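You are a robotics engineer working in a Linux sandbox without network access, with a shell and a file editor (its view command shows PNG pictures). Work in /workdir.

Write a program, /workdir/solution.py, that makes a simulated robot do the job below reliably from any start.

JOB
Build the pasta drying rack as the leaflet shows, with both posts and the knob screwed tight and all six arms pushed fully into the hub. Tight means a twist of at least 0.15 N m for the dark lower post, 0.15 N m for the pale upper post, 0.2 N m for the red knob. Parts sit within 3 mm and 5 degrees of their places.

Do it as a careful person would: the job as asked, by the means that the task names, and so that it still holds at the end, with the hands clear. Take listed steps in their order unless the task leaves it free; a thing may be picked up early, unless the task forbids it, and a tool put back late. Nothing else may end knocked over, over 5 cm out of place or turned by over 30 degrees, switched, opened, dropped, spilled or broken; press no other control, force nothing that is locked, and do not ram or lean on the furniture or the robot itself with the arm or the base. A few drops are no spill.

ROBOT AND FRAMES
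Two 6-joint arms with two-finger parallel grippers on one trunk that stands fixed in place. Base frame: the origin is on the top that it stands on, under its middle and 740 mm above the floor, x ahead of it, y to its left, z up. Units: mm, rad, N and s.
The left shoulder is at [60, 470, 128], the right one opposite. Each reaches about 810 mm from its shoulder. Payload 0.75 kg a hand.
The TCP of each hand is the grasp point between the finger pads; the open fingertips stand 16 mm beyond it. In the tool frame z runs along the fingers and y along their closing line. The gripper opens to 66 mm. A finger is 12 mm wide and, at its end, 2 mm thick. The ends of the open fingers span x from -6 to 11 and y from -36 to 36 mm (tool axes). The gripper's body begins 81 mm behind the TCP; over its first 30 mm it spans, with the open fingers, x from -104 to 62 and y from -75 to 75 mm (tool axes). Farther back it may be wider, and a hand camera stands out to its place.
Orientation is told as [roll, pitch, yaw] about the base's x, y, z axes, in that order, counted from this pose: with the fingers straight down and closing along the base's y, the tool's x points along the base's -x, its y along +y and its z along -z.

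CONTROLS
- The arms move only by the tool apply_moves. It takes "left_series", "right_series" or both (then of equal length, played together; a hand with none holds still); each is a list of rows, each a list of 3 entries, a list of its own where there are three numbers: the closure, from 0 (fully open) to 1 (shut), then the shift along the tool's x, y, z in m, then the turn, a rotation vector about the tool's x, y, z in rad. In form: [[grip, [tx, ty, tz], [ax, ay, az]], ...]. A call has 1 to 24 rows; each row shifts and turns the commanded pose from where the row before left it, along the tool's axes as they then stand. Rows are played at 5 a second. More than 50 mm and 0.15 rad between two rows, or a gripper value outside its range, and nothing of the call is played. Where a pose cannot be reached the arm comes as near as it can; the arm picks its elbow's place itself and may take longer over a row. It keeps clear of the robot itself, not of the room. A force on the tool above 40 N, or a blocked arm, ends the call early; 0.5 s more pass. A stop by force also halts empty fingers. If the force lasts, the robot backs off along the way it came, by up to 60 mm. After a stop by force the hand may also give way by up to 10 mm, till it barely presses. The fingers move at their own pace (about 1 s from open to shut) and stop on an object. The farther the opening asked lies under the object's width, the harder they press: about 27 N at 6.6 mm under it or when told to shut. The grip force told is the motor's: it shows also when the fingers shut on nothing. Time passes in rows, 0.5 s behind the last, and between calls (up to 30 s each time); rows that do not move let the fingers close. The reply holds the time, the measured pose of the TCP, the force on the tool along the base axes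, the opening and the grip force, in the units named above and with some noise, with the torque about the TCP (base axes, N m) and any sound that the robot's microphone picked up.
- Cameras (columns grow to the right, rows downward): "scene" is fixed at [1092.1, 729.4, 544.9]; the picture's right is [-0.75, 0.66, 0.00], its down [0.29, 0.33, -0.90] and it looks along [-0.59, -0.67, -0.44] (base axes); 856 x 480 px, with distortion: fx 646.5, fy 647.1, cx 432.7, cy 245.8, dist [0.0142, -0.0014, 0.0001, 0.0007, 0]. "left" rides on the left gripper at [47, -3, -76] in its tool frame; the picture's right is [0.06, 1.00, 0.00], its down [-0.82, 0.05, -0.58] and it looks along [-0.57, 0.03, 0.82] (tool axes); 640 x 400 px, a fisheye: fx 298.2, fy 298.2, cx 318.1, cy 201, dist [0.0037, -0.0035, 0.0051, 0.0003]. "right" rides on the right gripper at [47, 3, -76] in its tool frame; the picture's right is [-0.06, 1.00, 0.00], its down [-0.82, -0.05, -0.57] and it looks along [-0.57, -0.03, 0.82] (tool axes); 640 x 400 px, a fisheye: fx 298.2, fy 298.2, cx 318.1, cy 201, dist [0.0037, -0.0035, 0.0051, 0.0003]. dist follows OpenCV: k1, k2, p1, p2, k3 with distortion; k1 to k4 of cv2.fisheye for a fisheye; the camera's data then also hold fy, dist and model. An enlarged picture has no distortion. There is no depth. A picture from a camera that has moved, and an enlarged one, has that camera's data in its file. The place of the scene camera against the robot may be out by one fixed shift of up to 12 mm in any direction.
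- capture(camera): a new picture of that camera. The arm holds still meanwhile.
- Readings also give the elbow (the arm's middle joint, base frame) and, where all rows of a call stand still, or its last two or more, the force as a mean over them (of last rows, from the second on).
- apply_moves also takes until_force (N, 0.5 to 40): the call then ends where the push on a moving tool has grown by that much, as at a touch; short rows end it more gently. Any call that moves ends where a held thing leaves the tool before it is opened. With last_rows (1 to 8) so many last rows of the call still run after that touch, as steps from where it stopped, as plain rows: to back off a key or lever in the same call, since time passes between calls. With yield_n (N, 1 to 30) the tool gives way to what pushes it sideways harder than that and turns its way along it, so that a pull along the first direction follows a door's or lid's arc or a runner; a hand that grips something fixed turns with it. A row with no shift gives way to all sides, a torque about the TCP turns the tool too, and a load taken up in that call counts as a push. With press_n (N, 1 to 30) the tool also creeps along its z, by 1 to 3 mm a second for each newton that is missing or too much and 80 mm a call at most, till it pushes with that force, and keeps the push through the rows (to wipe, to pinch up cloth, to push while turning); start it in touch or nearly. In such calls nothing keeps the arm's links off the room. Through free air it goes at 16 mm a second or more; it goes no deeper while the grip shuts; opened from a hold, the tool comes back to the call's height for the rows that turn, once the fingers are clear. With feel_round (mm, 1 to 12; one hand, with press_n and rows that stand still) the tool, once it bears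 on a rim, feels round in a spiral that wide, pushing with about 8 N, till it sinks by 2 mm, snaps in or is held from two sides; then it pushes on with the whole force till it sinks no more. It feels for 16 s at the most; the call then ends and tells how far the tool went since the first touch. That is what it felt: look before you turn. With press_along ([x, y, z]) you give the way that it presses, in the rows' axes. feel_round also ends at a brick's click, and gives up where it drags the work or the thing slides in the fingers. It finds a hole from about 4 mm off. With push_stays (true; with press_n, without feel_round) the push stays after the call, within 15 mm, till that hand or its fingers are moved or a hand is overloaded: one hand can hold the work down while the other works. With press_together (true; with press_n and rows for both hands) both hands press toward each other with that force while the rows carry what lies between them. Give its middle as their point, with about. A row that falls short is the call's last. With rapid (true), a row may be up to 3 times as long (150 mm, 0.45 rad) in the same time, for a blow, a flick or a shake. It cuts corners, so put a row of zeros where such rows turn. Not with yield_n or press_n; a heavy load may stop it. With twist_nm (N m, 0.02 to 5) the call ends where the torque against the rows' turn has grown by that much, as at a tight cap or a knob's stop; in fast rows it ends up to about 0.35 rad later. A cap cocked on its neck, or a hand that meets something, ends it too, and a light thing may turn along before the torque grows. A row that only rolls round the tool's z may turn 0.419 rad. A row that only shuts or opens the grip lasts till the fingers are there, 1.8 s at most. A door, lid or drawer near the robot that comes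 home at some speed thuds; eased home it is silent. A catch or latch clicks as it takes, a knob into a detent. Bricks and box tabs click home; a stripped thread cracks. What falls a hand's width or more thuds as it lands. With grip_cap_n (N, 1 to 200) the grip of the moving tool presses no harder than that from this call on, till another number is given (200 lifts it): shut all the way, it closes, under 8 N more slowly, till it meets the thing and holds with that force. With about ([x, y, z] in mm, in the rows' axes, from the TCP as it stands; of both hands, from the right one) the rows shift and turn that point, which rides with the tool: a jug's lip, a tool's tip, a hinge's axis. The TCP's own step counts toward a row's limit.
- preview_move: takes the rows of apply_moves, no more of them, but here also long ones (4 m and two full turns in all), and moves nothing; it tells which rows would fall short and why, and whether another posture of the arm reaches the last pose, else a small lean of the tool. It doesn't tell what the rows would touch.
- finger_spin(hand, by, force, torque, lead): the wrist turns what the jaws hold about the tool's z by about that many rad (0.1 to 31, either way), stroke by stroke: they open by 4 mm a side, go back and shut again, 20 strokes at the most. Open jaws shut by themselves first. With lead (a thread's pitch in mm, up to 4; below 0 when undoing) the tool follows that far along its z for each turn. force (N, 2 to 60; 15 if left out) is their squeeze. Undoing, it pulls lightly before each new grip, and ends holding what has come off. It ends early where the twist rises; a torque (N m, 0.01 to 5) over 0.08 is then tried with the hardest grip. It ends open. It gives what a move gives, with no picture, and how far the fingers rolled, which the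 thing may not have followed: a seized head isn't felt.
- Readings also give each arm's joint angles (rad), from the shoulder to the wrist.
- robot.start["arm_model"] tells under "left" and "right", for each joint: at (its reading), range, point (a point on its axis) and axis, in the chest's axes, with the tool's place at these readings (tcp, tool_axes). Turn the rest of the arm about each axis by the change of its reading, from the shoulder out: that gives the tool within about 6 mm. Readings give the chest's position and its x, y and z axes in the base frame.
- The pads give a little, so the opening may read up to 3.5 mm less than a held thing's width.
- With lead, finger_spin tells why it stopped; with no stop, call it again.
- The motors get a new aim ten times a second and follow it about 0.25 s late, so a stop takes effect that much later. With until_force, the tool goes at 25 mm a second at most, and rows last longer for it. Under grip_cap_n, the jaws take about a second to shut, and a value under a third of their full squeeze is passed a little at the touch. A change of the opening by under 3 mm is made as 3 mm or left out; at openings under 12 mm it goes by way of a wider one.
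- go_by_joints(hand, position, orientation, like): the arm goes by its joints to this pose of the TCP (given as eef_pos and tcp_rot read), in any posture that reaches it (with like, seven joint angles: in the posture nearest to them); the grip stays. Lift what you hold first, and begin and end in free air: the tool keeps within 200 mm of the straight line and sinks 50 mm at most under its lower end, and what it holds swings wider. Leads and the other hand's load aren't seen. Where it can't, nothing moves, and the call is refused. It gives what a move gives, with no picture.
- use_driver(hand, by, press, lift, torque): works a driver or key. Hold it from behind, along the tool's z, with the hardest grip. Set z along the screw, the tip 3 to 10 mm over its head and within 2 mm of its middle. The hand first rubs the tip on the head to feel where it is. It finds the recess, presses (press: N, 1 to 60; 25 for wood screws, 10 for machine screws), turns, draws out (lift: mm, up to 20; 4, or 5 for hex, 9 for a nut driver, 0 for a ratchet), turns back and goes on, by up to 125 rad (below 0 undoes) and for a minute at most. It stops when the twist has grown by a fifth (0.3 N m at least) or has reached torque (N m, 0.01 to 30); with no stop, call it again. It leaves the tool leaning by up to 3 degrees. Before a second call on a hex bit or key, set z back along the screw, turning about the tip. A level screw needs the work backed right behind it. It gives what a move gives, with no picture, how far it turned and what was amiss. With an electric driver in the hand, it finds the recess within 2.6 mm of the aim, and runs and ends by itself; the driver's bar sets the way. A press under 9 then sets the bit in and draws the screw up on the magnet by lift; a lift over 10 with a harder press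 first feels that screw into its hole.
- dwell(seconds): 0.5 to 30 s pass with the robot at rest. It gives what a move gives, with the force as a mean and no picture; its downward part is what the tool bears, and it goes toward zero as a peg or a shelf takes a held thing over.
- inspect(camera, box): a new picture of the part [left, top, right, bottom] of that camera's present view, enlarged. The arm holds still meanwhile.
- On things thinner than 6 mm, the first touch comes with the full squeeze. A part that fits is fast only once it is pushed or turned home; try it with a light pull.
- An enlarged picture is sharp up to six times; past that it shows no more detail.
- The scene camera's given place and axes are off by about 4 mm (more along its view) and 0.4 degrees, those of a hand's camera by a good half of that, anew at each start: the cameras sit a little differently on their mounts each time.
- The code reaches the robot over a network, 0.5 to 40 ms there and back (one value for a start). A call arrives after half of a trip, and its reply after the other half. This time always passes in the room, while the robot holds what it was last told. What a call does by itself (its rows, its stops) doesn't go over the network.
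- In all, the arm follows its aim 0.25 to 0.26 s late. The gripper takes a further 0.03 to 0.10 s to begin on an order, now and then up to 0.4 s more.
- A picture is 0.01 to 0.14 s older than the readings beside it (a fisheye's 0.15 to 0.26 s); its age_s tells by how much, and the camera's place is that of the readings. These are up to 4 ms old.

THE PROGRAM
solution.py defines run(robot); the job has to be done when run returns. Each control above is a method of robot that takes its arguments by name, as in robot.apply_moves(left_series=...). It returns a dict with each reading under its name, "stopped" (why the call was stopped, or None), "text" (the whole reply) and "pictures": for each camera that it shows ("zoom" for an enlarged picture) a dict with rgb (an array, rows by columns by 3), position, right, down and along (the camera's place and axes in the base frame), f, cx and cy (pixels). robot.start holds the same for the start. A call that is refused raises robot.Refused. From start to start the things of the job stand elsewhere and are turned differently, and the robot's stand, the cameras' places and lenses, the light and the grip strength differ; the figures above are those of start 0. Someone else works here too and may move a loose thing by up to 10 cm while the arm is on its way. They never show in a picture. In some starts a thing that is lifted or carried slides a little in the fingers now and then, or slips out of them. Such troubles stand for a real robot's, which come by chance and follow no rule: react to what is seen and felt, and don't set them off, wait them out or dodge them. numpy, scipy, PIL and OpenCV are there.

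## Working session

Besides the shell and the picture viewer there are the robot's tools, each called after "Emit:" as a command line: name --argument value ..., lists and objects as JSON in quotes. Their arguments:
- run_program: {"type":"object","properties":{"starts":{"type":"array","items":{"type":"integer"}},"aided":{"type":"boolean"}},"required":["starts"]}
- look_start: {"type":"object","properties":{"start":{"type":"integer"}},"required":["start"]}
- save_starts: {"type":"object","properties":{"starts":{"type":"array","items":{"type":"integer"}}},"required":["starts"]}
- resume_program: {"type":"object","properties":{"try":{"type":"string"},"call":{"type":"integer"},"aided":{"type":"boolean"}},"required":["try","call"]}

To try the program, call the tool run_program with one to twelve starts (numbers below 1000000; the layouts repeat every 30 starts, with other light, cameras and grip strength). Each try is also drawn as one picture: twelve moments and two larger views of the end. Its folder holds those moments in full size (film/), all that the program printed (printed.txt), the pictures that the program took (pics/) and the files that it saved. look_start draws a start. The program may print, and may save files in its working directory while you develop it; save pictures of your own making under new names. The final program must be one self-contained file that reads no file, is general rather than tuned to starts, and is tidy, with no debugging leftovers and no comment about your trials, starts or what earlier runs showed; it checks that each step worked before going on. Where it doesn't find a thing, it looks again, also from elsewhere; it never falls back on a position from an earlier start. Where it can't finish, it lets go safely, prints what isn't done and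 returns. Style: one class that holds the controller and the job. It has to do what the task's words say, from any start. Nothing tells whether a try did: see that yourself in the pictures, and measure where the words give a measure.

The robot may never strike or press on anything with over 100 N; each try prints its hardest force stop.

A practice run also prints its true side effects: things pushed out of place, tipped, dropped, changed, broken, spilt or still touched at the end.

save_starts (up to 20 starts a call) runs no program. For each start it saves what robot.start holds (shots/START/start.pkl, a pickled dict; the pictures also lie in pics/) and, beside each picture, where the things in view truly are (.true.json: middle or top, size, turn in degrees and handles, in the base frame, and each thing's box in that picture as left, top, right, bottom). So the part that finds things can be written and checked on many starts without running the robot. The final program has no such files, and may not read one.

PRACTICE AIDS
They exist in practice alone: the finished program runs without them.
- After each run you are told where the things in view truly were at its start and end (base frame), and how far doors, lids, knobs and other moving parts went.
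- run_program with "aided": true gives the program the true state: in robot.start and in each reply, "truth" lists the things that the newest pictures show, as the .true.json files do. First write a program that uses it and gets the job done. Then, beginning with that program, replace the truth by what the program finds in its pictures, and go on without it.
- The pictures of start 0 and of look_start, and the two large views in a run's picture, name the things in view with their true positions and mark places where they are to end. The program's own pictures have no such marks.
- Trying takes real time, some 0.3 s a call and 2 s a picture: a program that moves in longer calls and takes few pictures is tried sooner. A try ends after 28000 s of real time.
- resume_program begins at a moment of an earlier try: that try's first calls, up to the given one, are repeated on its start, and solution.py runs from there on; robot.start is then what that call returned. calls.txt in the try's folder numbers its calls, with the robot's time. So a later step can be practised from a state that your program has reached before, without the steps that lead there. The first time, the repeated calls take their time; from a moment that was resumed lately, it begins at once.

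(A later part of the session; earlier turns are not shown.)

Emit:
run_program --starts '[7]' --aided true

```text
start 7: the program ran to its end; ended at 49 s after 29 calls; force stops 0; side effects: none; picture: runs/010_start7/film.png
truly, at the start (base frame, mm): marble foot middle [624.0, -35.0, 19.0], turned -90.0 degrees; six-sided hub middle [435.0, -315.0, 23.0], turned 73.0 degrees; wooden arm middle [494.0, 297.0, 23.0], turned 98.0 degrees; wooden arm middle [499.0, -383.0, 23.0], turned 73.0 degrees; wooden arm middle [544.0, 304.0, 23.0], turned 98.0 degrees; wooden arm middle [546.0, -397.0, 23.0], turned 73.0 degrees; wooden arm middle [593.0, 311.0, 23.0], turned 98.0 degrees; wooden arm middle [594.0, -412.0, 23.0], turned 73.0 degrees; dark lower post middle [400.0, -410.0, 62.0], turned 73.0 degrees; pale upper post middle [379.0, 346.0, 74.0], turned 71.0 degrees; red knob middle [385.0, 236.0, 22.0], turned -154.0 degrees; blue parts tray middle [498.0, 298.0, 12.0], turned 98.0 degrees; pasta drying rack leaflet middle [198.0, -139.0, 133.0], turned 97.0 degrees; blue parts tray middle [502.0, -384.0, 12.0], turned 73.0 degrees
truly, at the end (base frame, mm): marble foot middle [624.0, -35.0, 19.0], turned -90.0 degrees; six-sided hub middle [435.0, -315.0, 23.0], turned 73.0 degrees; wooden arm middle [494.0, 297.0, 23.0], turned 98.0 degrees; wooden arm middle [499.0, -383.0, 23.0], turned 73.0 degrees; wooden arm middle [544.0, 304.0, 23.0], turned 98.0 degrees; wooden arm middle [546.0, -397.0, 23.0], turned 73.0 degrees; wooden arm middle [593.0, 311.0, 23.0], turned 98.0 degrees; wooden arm middle [594.0, -412.0, 23.0], turned 73.0 degrees; dark lower post middle [400.0, -410.0, 62.0], turned 73.0 degrees; pale upper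 post middle [379.0, 346.0, 74.0], turned 71.0 degrees; red knob middle [385.0, 236.0, 22.0], turned -154.0 degrees; blue parts tray middle [502.0, -384.0, 12.0], turned 73.0 degrees; blue parts tray middle [498.0, 298.0, 12.0], turned 98.0 degrees; pasta drying rack leaflet middle [198.0, -139.0, 133.0], turned 97.0 degrees
e 1346, in run
    try: main(robot)
         ~~~~^^^^^^^
  File "solution.py", line 1377, in main
    g=c.plan_grasp(a,foot,None,spun(goal)); say(g.cost,g.opening,(foot.at@g.pose)[:3,2])
                                                ^^^^^^
AttributeError: 'NoneType' object has no attribute 'cost'
```

```bash
cd /workdir; cat runs/010_start7/log.txt | sed 's/  */ /g; s/\[ /[/g' | cut -c1-250; ls runs/010_start7 | tr '\n' ' '
```

```text
[2] look 0.1s finger+[[41/41]][0. 0. 0.] finger+[[41/41]][0. 0. 0.] tool 0.0 0.0
[5] look 0.1s finger+[[40/40]][0. 0. 0.] finger+[[40/40]][0. 0. 0.] tool 0.0 0.0
[9] look 2.8s 12 of 13 tool 0.0 0.0
[11] look 0.4s 7 of 13 tool 4.6 0.0
[13] look 1.0s 10 of 13 tool 8.6 0.0
[15] look 0.4s 6 of 13 tool 2.6 0.0
[18] look 0.2s 5 of 13 tool 1.0 0.0
[21] look 0.4s 7 of 13 tool 0.5 10.1
[23] look 0.5s 10 of 13 tool 0.5 2.8
[25] look 0.4s 7 of 13 tool 0.1 2.5
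[28] look 0.3s 6 of 13 tool 0.1 1.1
[29] left off [-0.08 0.34 -0.72 0.21 -1.48 -0.49] wan [0. -0. 0.03 0.02 -0.03 -0. ] sd [0.15 0.24 0.28 0.14 0.17 0.19] mount [48.19 -2.93 -76.47]
[29] right off [1.32 0.11 -0.11 -4.19 -1.82 1.33] wan [-0.04 0.01 -0.03 -0.14 -0.02 -0.02] sd [0.15 0.24 0.28 0.14 0.17 0.19] mount [49.91 2.96 -76.17]
[29] CHECKPOINT cal 29
[29] Traceback (most recent call last):
 File "solution.py", line 1346, in run
 try: main(robot)
 ~~~~^^^^^^^
 File "solution.py", line 1377, in main
 g=c.plan_grasp(a,foot,None,spun(goal)); say(g.cost,g.opening,(foot.at@g.pose)[:3,2])
 ^^^^^^
AttributeError: 'NoneType' object has no attribute 'cost'

[29] real 51.55
calls.txt film film.png log.pkl log.txt look_0002.jpg look_0005.jpg look_0009.jpg look_0011.jpg look_0013.jpg look_0015.jpg look_0018.jpg look_0021.jpg look_0023.jpg look_0025.jpg look_0028.jpg pics printed.txt solution.py state_cal.pkl 
```

```bash
cd /workdir; wc -l src/* tools/* exp/*
```

```text
   87 src/a_head.py
  226 src/b_shapes.py
   99 src/c_views.py
  269 src/d_fit.py
  110 src/e_arm.py
   46 src/f_grasps.py
  228 src/k_robot.py
   81 src/l_look.py
  127 src/n_handle.py
   43 tools/base0.py
    5 tools/build.py
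   24 tools/draw.py
    8 tools/dv.py
   41 tools/hooks.py
   32 tools/kin.py
   12 tools/tab.py
   22 exp/common.py
   20 exp/e3.py
   22 exp/e4.py
   11 exp/e5.py
   15 exp/e6.py
   15 exp/e7.py
 1543 total
```

```bash
cd /workdir; cat src/a_head.py src/b_shapes.py src/c_views.py
```

```text
"""Builds the pasta drying rack with two soft arms, guided by fitting the parts' outlines to camera pictures."""
from types import SimpleNamespace as Record

import cv2
import numpy as np
from scipy.spatial import cKDTree
from scipy.spatial.transform import Rotation

EX, EY, EZ = np.eye(3)
DOWN = np.diag([-1.0, 1.0, -1.0])
rad = np.radians
norm = np.linalg.norm


# ---------------------------------------------------------------- poses (4 x 4 matrices, mm)

def unit(v):
    return v / (norm(v, axis=-1, keepdims=True) + 1e-12)


def turn(v):
    """Rotation matrix of a rotation vector."""
    angle = float(np.sqrt(v[0] * v[0] + v[1] * v[1] + v[2] * v[2]))
    if angle < 1e-12:
        return np.eye(3)
    k = np.array([[0, -v[2], v[1]], [v[2], 0, -v[0]], [-v[1], v[0], 0]]) / angle
    return np.eye(3) + np.sin(angle) * k + (1 - np.cos(angle)) * k @ k


def rotvec(r):
    return Rotation.from_matrix(r[:3, :3]).as_rotvec()


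def pose(p=(0, 0, 0), r=None):
    t = np.eye(4)
    t[:3, 3] = p
    if r is not None:
        t[:3, :3] = r
    return t


def inv(t):
    return pose(-t[:3, :3].T @ t[:3, 3], t[:3, :3].T)


def apply(t, points):
    return np.asarray(points, float) @ t[:3, :3].T + t[:3, 3]


def shifted(t, d):
    return pose(t[:3, 3] + d, t[:3, :3])


def turned(t, v, about):
    """The pose t turned by the rotation vector v about a point, all in the base frame."""
    r = turn(v)
    return pose(r @ (t[:3, 3] - about) + about, r @ t[:3, :3])


def swing(a, b):
    """The shortest rotation vector that takes direction a to direction b."""
    axis = np.cross(a, b)
    return unit(axis) * np.arctan2(norm(axis), np.dot(a, b))


def frame(z, x):
    """Axes with the given z and an x as near as possible to the given one."""
    z = unit(np.asarray(z, float))
    y = unit(np.cross(z, x))
    return np.column_stack([np.cross(y, z), y, z])


def heading(angle):
    return np.array([np.cos(angle), np.sin(angle), 0.0])


def azimuth(v):
    return float(np.arctan2(v[1], v[0]))


def wrap(angle, period=2 * np.pi):
    return (angle + period / 2) % period - period / 2


def blend(a, b, s):
    return pose(a[:3, 3] + s * (b[:3, 3] - a[:3, 3]), a[:3, :3] @ turn(s * rotvec(a[:3, :3].T @ b[:3, :3])))


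# ---------------------------------------------------------------- the parts' shapes

def stud(base, top):
    return [(3.8, base, "steel"), (3.8, top - 1.0, "steel"), (3.0, top, "steel"), (0, top, "steel")]


def lathe(material, points, tip=()):
    return [(r, z, material) for r, z in points] + list(tip)


# Turned profiles (radius, height, material of the stretch that ends there), bottom to top.
PROFILES = {
    "foot": lathe("marble", [(0, 3), (80, 3), (80, 21.5), (77.5, 24), (3.8, 24)], stud(24, 37)[1:]),
    "dark": lathe("dark", [(0, 0), (17, 0), (17, 15), (14.5, 23), (14.5, 88), (16, 94), (16, 100), (3.8, 100)],
                  stud(100, 113)[1:]),
    "pale": lathe("pale", [(0, 0), (13.5, 0), (13.5, 15), (12, 22), (12, 82), (15, 88), (15, 90), (6, 90), (6, 123),
                           (4.5, 124.5), (3.8, 124.5)], stud(124.5, 137)[1:]),
    "knob": lathe("red", [(0, 0), (12, 0), (12, 14), (17, 18), (17, 28), (12, 33), (0, 33)]),
    "hub": lathe("dark", [(30, 26), (15, 26), (15, 36), (6.5, 36), (6.5, 30)]),
    "arm": lathe("pale", [(0, -70), (4.9, -70), (6, -68.8), (6, 68.8), (4.9, 70), (0, 70)]),
}
HUB_FLAT, HUB_SIDE, HOLE_Z, HOLE_MOUTH, HOLE_BORE = 30.0, 26.0, 13.0, 7.8, 6.2
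HOLES = np.array([heading(rad(60 * k)) for k in range(6)])
TRAY_HALF, TRAY_CORNER, TRAY_RIM, TRAY_FLOOR = np.array([140.0, 110.0]), 16.0, 13.2, 5.0
SPAN = {"foot": (0, 37, 80), "dark": (0, 113, 17), "pale": (0, 137, 15), "knob": (0, 33, 17), "hub": (0, 36, 35),
        "arm": (-70, 70, 6), "tray": (0, TRAY_RIM, 175), "finger": (0, 16, 12), "leaflet": (0, 265, 250)}
THICKNESS = {"foot": 15, "dark": 8, "pale": 6, "knob": 8, "hub": 8, "arm": 4, "tray": 15, "finger": 3, "leaflet": 5}
NAMES = {"foot": "foot", "dark": "lower post", "pale": "upper post", "hub": "hub", "knob": "knob", "arm": "wooden arm"}
CRADLE_Z = 23.0
LEAFLET_HALF, LEAFLET_DEPTH, LEAFLET_LEAN = 210.0, 193.0, rad(27)
# Cylinders (radius, bottom, top) that together enclose each part.
CYLINDERS = {"foot": [(80, 0, 24), (4, 24, 37)], "dark": [(17, 0, 23), (14.5, 23, 88), (16, 88, 100), (4, 100, 113)],
             "pale": [(13.5, 0, 22), (12, 22, 82), (15, 82, 90), (6, 90, 137)], "knob": [(12, 0, 15), (17, 15, 33)],
             "hub": [(34.6, 0, 26), (15, 26, 36)], "arm": [(6, -70, 70)]}
COLOUR_OF = {"foot": "marble", "dark": "dark", "pale": "pale", "knob": "red", "hub": "dark", "arm": "pale",
             "tray": "blue", "finger": "black", "leaflet": "marble"}
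# The corners of a fingertip as its own camera sees them, with y counted from the pad.
FINGERTIP = np.array([(12.9, 8.9, -2.7), (9.6, 1.2, 14.25), (9.35, 0.0, 14.8), (-0.4, 0.0, 14.55), (-6.3, 1.3, -2.7)])


def part(kind, *links):
    return Record(kind=kind, links=list(links), at=chained(links))


def middle(body):
    low, high, _ = SPAN[body.kind]
    return apply(body.at, [0, 0, (low + high) / 2])


def bound(kind):
    low, high, radius = SPAN[kind]
    return float(np.hypot((high - low) / 2, radius))


def tray_distance(p):
    d = np.abs(p[..., :2]) - TRAY_HALF + TRAY_CORNER
    return norm(np.maximum(d, 0), axis=-1) + np.minimum(d.max(-1), 0) - TRAY_CORNER


def cylinder_distance(p, radius, low, high):
    d = np.stack([np.hypot(p[..., 0], p[..., 1]) - radius, np.abs(p[..., 2] - (low + high) / 2) - (high - low) / 2], -1)
    return norm(np.maximum(d, 0), axis=-1) + np.minimum(d.max(-1), 0)


def distance(body, points):
    """How far the points lie outside a body, in mm."""
    p = apply(inv(body.at), points)
    x, y, z = np.moveaxis(p, -1, 0)
    if body.kind == "leaflet":
        face = x * np.cos(LEAFLET_LEAN) + z * np.sin(LEAFLET_LEAN)
        d = np.stack([face, np.abs(y) - LEAFLET_HALF, z - SPAN["leaflet"][1], -x - LEAFLET_DEPTH], -1)
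        return norm(np.maximum(d, 0), axis=-1) + np.minimum(d.max(-1), 0)
    if body.kind == "tray":
        edge = tray_distance(p)
        rim = np.hypot(edge + 2, np.maximum(z + 2 - TRAY_RIM, 0)) - 2
        cradles = np.stack([np.abs((np.clip(x, -28, 120) + 29) % 50 - 25) + np.abs(x - np.clip(x, -28, 120)) - 10,
                            np.abs(np.abs(y) - 45) - 4, z - CRADLE_Z], -1)
        peg = cylinder_distance(p - [-90, 55 * np.sign(body.at[1, 3]), 0], 3.5, 0, 20)
        return np.min([rim, np.maximum(edge, z - TRAY_FLOOR), norm(np.maximum(cradles, 0), axis=-1), peg], axis=0)
    return np.min([cylinder_distance(p, *piece) for piece in CYLINDERS[body.kind]], axis=0)


def skin(kind):
    """Points all over a part, in its own frame."""
    around = np.array([heading(rad(30 * k)) for k in range(12)])
    return np.vstack([around[::1 if radius > 10 else 3] * radius + EZ * z for radius, low, high in CYLINDERS[kind]
                      for z in np.linspace(low, high, int((high - low) / 14) + 2)])


def inside(kind, p, depth):
    """Which points (in the part's own frame) lie that deep within it."""
    z = p[..., 2]
    low, high, _ = SPAN[kind]
    within = (z > low + depth) & (z < high - depth)
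    if kind == "tray":
        return within & (tray_distance(p) < -depth) & ((z < TRAY_FLOOR - depth) | (tray_distance(p) > depth - 4))
    r = np.hypot(p[..., 0], p[..., 1])
    if kind == "hub":
        flat = np.abs(p @ HOLES[:3].T).max(-1)
        return within & (r > 6.5 + depth) & (((flat < HUB_FLAT - depth) & (z < HUB_SIDE - depth)) | (r < 15 - depth))
    radii, heights = np.array([row[:2] for row in PROFILES[kind][1:-1]]).T
    heights = heights + 1e-4 * np.arange(len(heights))
    return within & (r < np.minimum(np.interp(z - depth, heights, radii), np.interp(z + depth, heights, radii)) - depth)


def line_points(a, b, outward, step):
    n = max(1, int(norm(b - a) / step))
    s = (np.arange(n) + 0.5) / n
    return a + s[:, None] * (b - a), np.tile(unit(b - a), (n, 1)), np.tile(outward, (n, 1))


def ring(radius, step):
    n = int(np.clip(2 * np.pi * radius / step, 10, 160))
    a = (np.arange(n) + 0.5) * 2 * np.pi / n
    return np.column_stack([np.cos(a), np.sin(a), 0 * a]), np.column_stack([-np.sin(a), np.cos(a), 0 * a])


def lathe_outline(profile, eye, step):
    rz = np.array([row[:2] for row in profile], float)
    along = unit(np.diff(rz, axis=0))
    normal = np.column_stack([along[:, 1], -along[:, 0]])
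    reach, bearing = np.hypot(eye[0], eye[1]), azimuth(eye)
    for i, (nr, nz) in enumerate(normal):
        if nr < 0.3 or norm(rz[i + 1] - rz[i]) < 2.5:
            continue
        c = (nr * rz[i, 0] - nz * (eye[2] - rz[i, 1])) / (nr * reach + 1e-9)
        for side in (-1, 1) if abs(c) < 1 else ():
            e = heading(bearing + side * np.arccos(c))
            ends = [e * r + EZ * z for r, z in rz[i:i + 2]]
            yield *line_points(*ends, e * nr + EZ * nz, step), True, profile[i + 1][2]
    for i in range(1, len(rz) - 1):
        bend = along[i - 1, 0] * along[i, 1] - along[i - 1, 1] * along[i, 0]
        if rz[i, 0] < 2 or bend <= 0:
            continue
        e, tangent = ring(rz[i, 0], step)
        p = e * rz[i, 0] + EZ * rz[i, 1]
        faces = [e * nr + EZ * nz for nr, nz in normal[i - 1:i + 1]]
        front = [(face * unit(eye - p)).sum(1) for face in faces]
        rim = (front[0] > 0) != (front[1] > 0)
        crease = (np.minimum(*front) > 0.12) & (bend > 0.5)
        for keep, is_rim in ((rim, True), (crease, False)):
            yield p[keep], tangent[keep], (faces[0] + faces[1])[keep], is_rim, profile[i][2]


def hub_outline(eye, step):
    corners = [heading(rad(60 * k - 30)) * HUB_FLAT / np.cos(rad(30)) for k in range(7)]
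    front = HOLES @ eye > HUB_FLAT
    top = EZ * HUB_SIDE
    for k in range(6):
        a, b, out = corners[k], corners[k + 1], HOLES[k]
        edges = [(a, b, out - EZ, eye[2] < 0), (a + top, b + top, out + EZ, eye[2] > HUB_SIDE),
                 (a, a + top, out + HOLES[k - 1], front[k - 1])]
        for start, end, outward, other in edges:
            if front[k] or other:
                yield *line_points(start, end, outward, step), bool(front[k] != other), "dark"
        centre = out * HUB_FLAT + EZ * HOLE_Z
        if unit(eye - centre) @ out > 0.3:
            e, tangent = ring(HOLE_MOUTH, step * 0.7)
            axes = frame(out, EZ)
            yield centre + e @ axes.T * HOLE_MOUTH, tangent @ axes.T, e @ axes.T, False, "dark"


def tray_outline(eye, step):
    """The rim is taken as a round bead, of which the outer and upper limit shows against the table."""
    bead = 2.0
    inner = TRAY_HALF - TRAY_CORNER
    points, outward = [], []
    for k in range(4):
        centre = np.append(inner * [(1, 1), (-1, 1), (-1, -1), (1, -1)][k], 0)
        following = np.append(inner * [(-1, 1), (-1, -1), (1, -1), (1, 1)][k], 0)
        for a in (22, 45, 68):
            outward.append(heading(rad(90 * k + a)))
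            points.append(centre)
        side = line_points(centre, following, heading(rad(90 * k + 90)), step * 1.5)
        points += list(side[0])
        outward += list(side[2])
    outward = np.array(outward)
    p = np.array(points) + outward * (TRAY_CORNER - bead) + EZ * (TRAY_RIM - bead)
    tangent = np.cross(EZ, outward)
    normal = unit(np.cross(tangent, eye - p))
    normal *= np.sign((normal * outward).sum(1))[:, None]
    far = normal[:, 2] > -0.15
    yield (p + normal * bead)[far], tangent[far], normal[far], True, "blue"


def finger_outline(step):
    for a, b, outward in zip(FINGERTIP, FINGERTIP[1:], (EX, EZ, EZ - EY, -EX - EY)):
        yield *line_points(a, b, outward, step), True, "black"


def outline(kind, eye, step):
    """Points, tangents and outward directions of the edges that show from eye, all in the part's frame."""
    if kind == "tray":
        pieces = list(tray_outline(eye, step))
    elif kind == "finger":
        pieces = list(finger_outline(step))
    else:
        pieces = list(lathe_outline(PROFILES[kind], eye, step))
        if kind == "hub":
            pieces += list(hub_outline(eye, step))
    counts = [len(piece[0]) for piece in pieces]
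    return Record(point=np.vstack([piece[0] for piece in pieces]), tangent=np.vstack([piece[1] for piece in pieces]),
                  outward=np.vstack([piece[2] for piece in pieces]),
                  rim=np.repeat([piece[3] for piece in pieces], counts),
                  material=np.repeat([piece[4] for piece in pieces], counts))


def hidden(points, eye, bodies):
    """Which points one of the bodies hides from eye."""
    ray, length = unit(eye - points), norm(eye - points, axis=1)
    result = np.zeros(len(points), bool)
    for body in bodies:
        centre, radius = middle(body), bound(body.kind) + 1
        nearest = ((centre - points) * ray).sum(1)
        half = np.sqrt(np.maximum(radius ** 2 - ((centre - points) ** 2).sum(1) + nearest ** 2, 0))
        start, end = np.maximum(nearest - half, 0.8), np.minimum(nearest + half, length)
        test = (end > start) & ~result
        if body.kind in ("tray", "finger", "leaflet") or not test.any():
            continue
        s = np.linspace(0, 1, 48) ** 1.5
        depth = start[test, None] + (end - start)[test, None] * s
        samples = apply(inv(body.at), points[test, None] + ray[test, None] * depth[..., None])
        result[test] = inside(body.kind, samples, 0.25).any(1)
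    return result


# ---------------------------------------------------------------- pictures

def make_view(picture):
    axes = np.column_stack([picture["right"], picture["down"], picture["along"]]).astype(float)
    return Record(rgb=np.asarray(picture["rgb"]), told=pose(picture["position"], Rotation.from_matrix(axes).as_matrix()),
                  focal=np.array([picture["f"], picture.get("fy", picture["f"])], float),
                  centre=np.array([picture["cx"], picture["cy"]], float), model=picture.get("model", "pinhole"),
                  dist=np.asarray(picture.get("dist", np.zeros(5)), float))


def to_pixels(view, local):
    """Pixels of points given in the camera's own frame."""
    xy, z = local[..., :2], local[..., 2:]
    k = view.dist
    if view.model == "fisheye":
        r = norm(xy, axis=-1, keepdims=True) + 1e-9
        t = np.arctan2(r, z)
        xy = xy / r * t * (1 + t ** 2 * (k[0] + t ** 2 * (k[1] + t ** 2 * (k[2] + t ** 2 * k[3]))))
    else:
        xy = xy / np.maximum(z, 1.0)
        if view.model == "radial":
            x, y = xy[..., 0], xy[..., 1]
            r2 = np.minimum(x * x + y * y, 2.0)
            gain = 1 + r2 * (k[0] + r2 * (k[1] + r2 * k[4]))
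            xy = np.stack([x * gain + 2 * k[2] * x * y + k[3] * (r2 + 2 * x * x),
                           y * gain + k[2] * (r2 + 2 * y * y) + 2 * k[3] * x * y], -1)
    return view.centre + xy * view.focal


def project(view, camera, points):
    return to_pixels(view, apply(inv(camera), points))


def in_picture(view, pixels, margin=0.0):
    size = np.array(view.rgb.shape[1::-1])
    fits = ((pixels >= margin) & (pixels <= size - 1 - margin)).all(-1)
    if view.model == "fisheye":
        fits &= norm(pixels - view.centre, axis=-1) < 1.07 * view.focal[0] - margin
    return fits


def sample(image, pixels):
    flat = pixels.reshape(-1, 2).astype(np.float32)
    grid = np.pad(flat, ((0, -len(flat) % 512 or 512), (0, 0))).reshape(-1, 512, 2)
    values = cv2.remap(image, grid, None, cv2.INTER_LINEAR, borderMode=cv2.BORDER_REPLICATE)
    return values.reshape((-1,) + image.shape[2:])[:len(flat)].reshape(pixels.shape[:-1] + image.shape[2:])


# Colours as (ln red/green, ln green/blue, ln brightness) against the table's: mean, spread, slope of first on second.
COLOURS = [
    ("table", (0.0, 0.0, -0.05), (0.018, 0.03, 0.22), 0.3),
    ("table", (0.01, 0.02, -0.6), (0.025, 0.06, 0.35), 0.3),
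    ("marble", (-0.05, -0.12, 0.1), (0.022, 0.04, 0.25), 0.3),
    ("marble", (-0.03, -0.06, -0.3), (0.022, 0.05, 0.3), 0.3),
    ("blue", (-0.25, -0.37, -0.7), (0.04, 0.07, 0.4), 0.6),
    ("pale", (0.11, 0.14, -0.1), (0.03, 0.07, 0.3), 0.45),
    ("pale", (0.17, 0.23, -0.6), (0.035, 0.1, 0.3), 0.45),
    ("dark", (0.28, 0.05, -1.2), (0.05, 0.14, 0.4), 0.4),
    ("dark", (0.11, -0.08, -0.5), (0.04, 0.05, 0.3), 0.4),
    ("red", (0.9, 0.0, -0.9), (0.18, 0.14, 0.5), 0.0),
    ("black", (-0.03, -0.03, -1.6), (0.04, 0.12, 0.5), 0.3),
]
MATERIALS = ["table", "marble", "blue", "pale", "dark", "red", "black"]


def colour_coordinates(rgb, table):
    v = np.log(rgb + np.float32(4)) - np.log(table + 4).astype(np.float32)
    return v[..., 0] - v[..., 1], v[..., 1] - v[..., 2], v @ np.float32([0.3, 0.5, 0.2])


def table_colour(view):
    """The colour of the table top in a camera's whole picture."""
    grid = np.mgrid[345:690:4, -560:560:4, 0:1].reshape(3, -1).T
    pixels = project(view, view.told, grid)
    rgb = sample(view.rgb, pixels[in_picture(view, pixels, 3)]).astype(float)
    a, b, _ = colour_coordinates(rgb, np.ones(3))
    plain = (rgb.max(1) > 100) & (a + b > 0.1) & (a < 0.2)
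    return np.median(rgb[plain], axis=0) if plain.sum() > 200 else None


def read_picture(view, table):
    """Adds to a view the chance of each material at each pixel, and the image in which edges are sought."""
    a, b, y = colour_coordinates(cv2.GaussianBlur(view.rgb.astype(np.float32), (0, 0), 0.8), table)
    plain = (np.abs(a) < 0.03) & (np.abs(b) < 0.05) & (y > -0.5)
    if plain.mean() > 0.05:
        y = y - np.percentile(y[plain], 65)
    noise = 0.012 * np.exp(-np.clip(y, -2.5, 0) * 0.8)
    chance = {name: 0 for name in MATERIALS}
    for name, mean, spread, slope in COLOURS:
        sa, sb = np.hypot(spread[0], noise), np.hypot(spread[1], noise)
        d = ((a - mean[0] - slope * (b - mean[1])) / sa) ** 2 + ((b - mean[1]) / sb) ** 2 + ((y - mean[2]) / spread[2]) ** 2
        chance[name] = chance[name] + (1 + d / 12) ** -7 / (sa * sb * spread[2])
    total = sum(chance.values()) + 0.5
    view.chance = {name: (value / total).astype(np.float32) for name, value in chance.items()}
    v = np.log(view.rgb.astype(np.float32) + 25)
    view.tones = cv2.GaussianBlur(v + 1.5 * (v - v.mean(2, keepdims=True)), (0, 0), 0.6)
    return view
```

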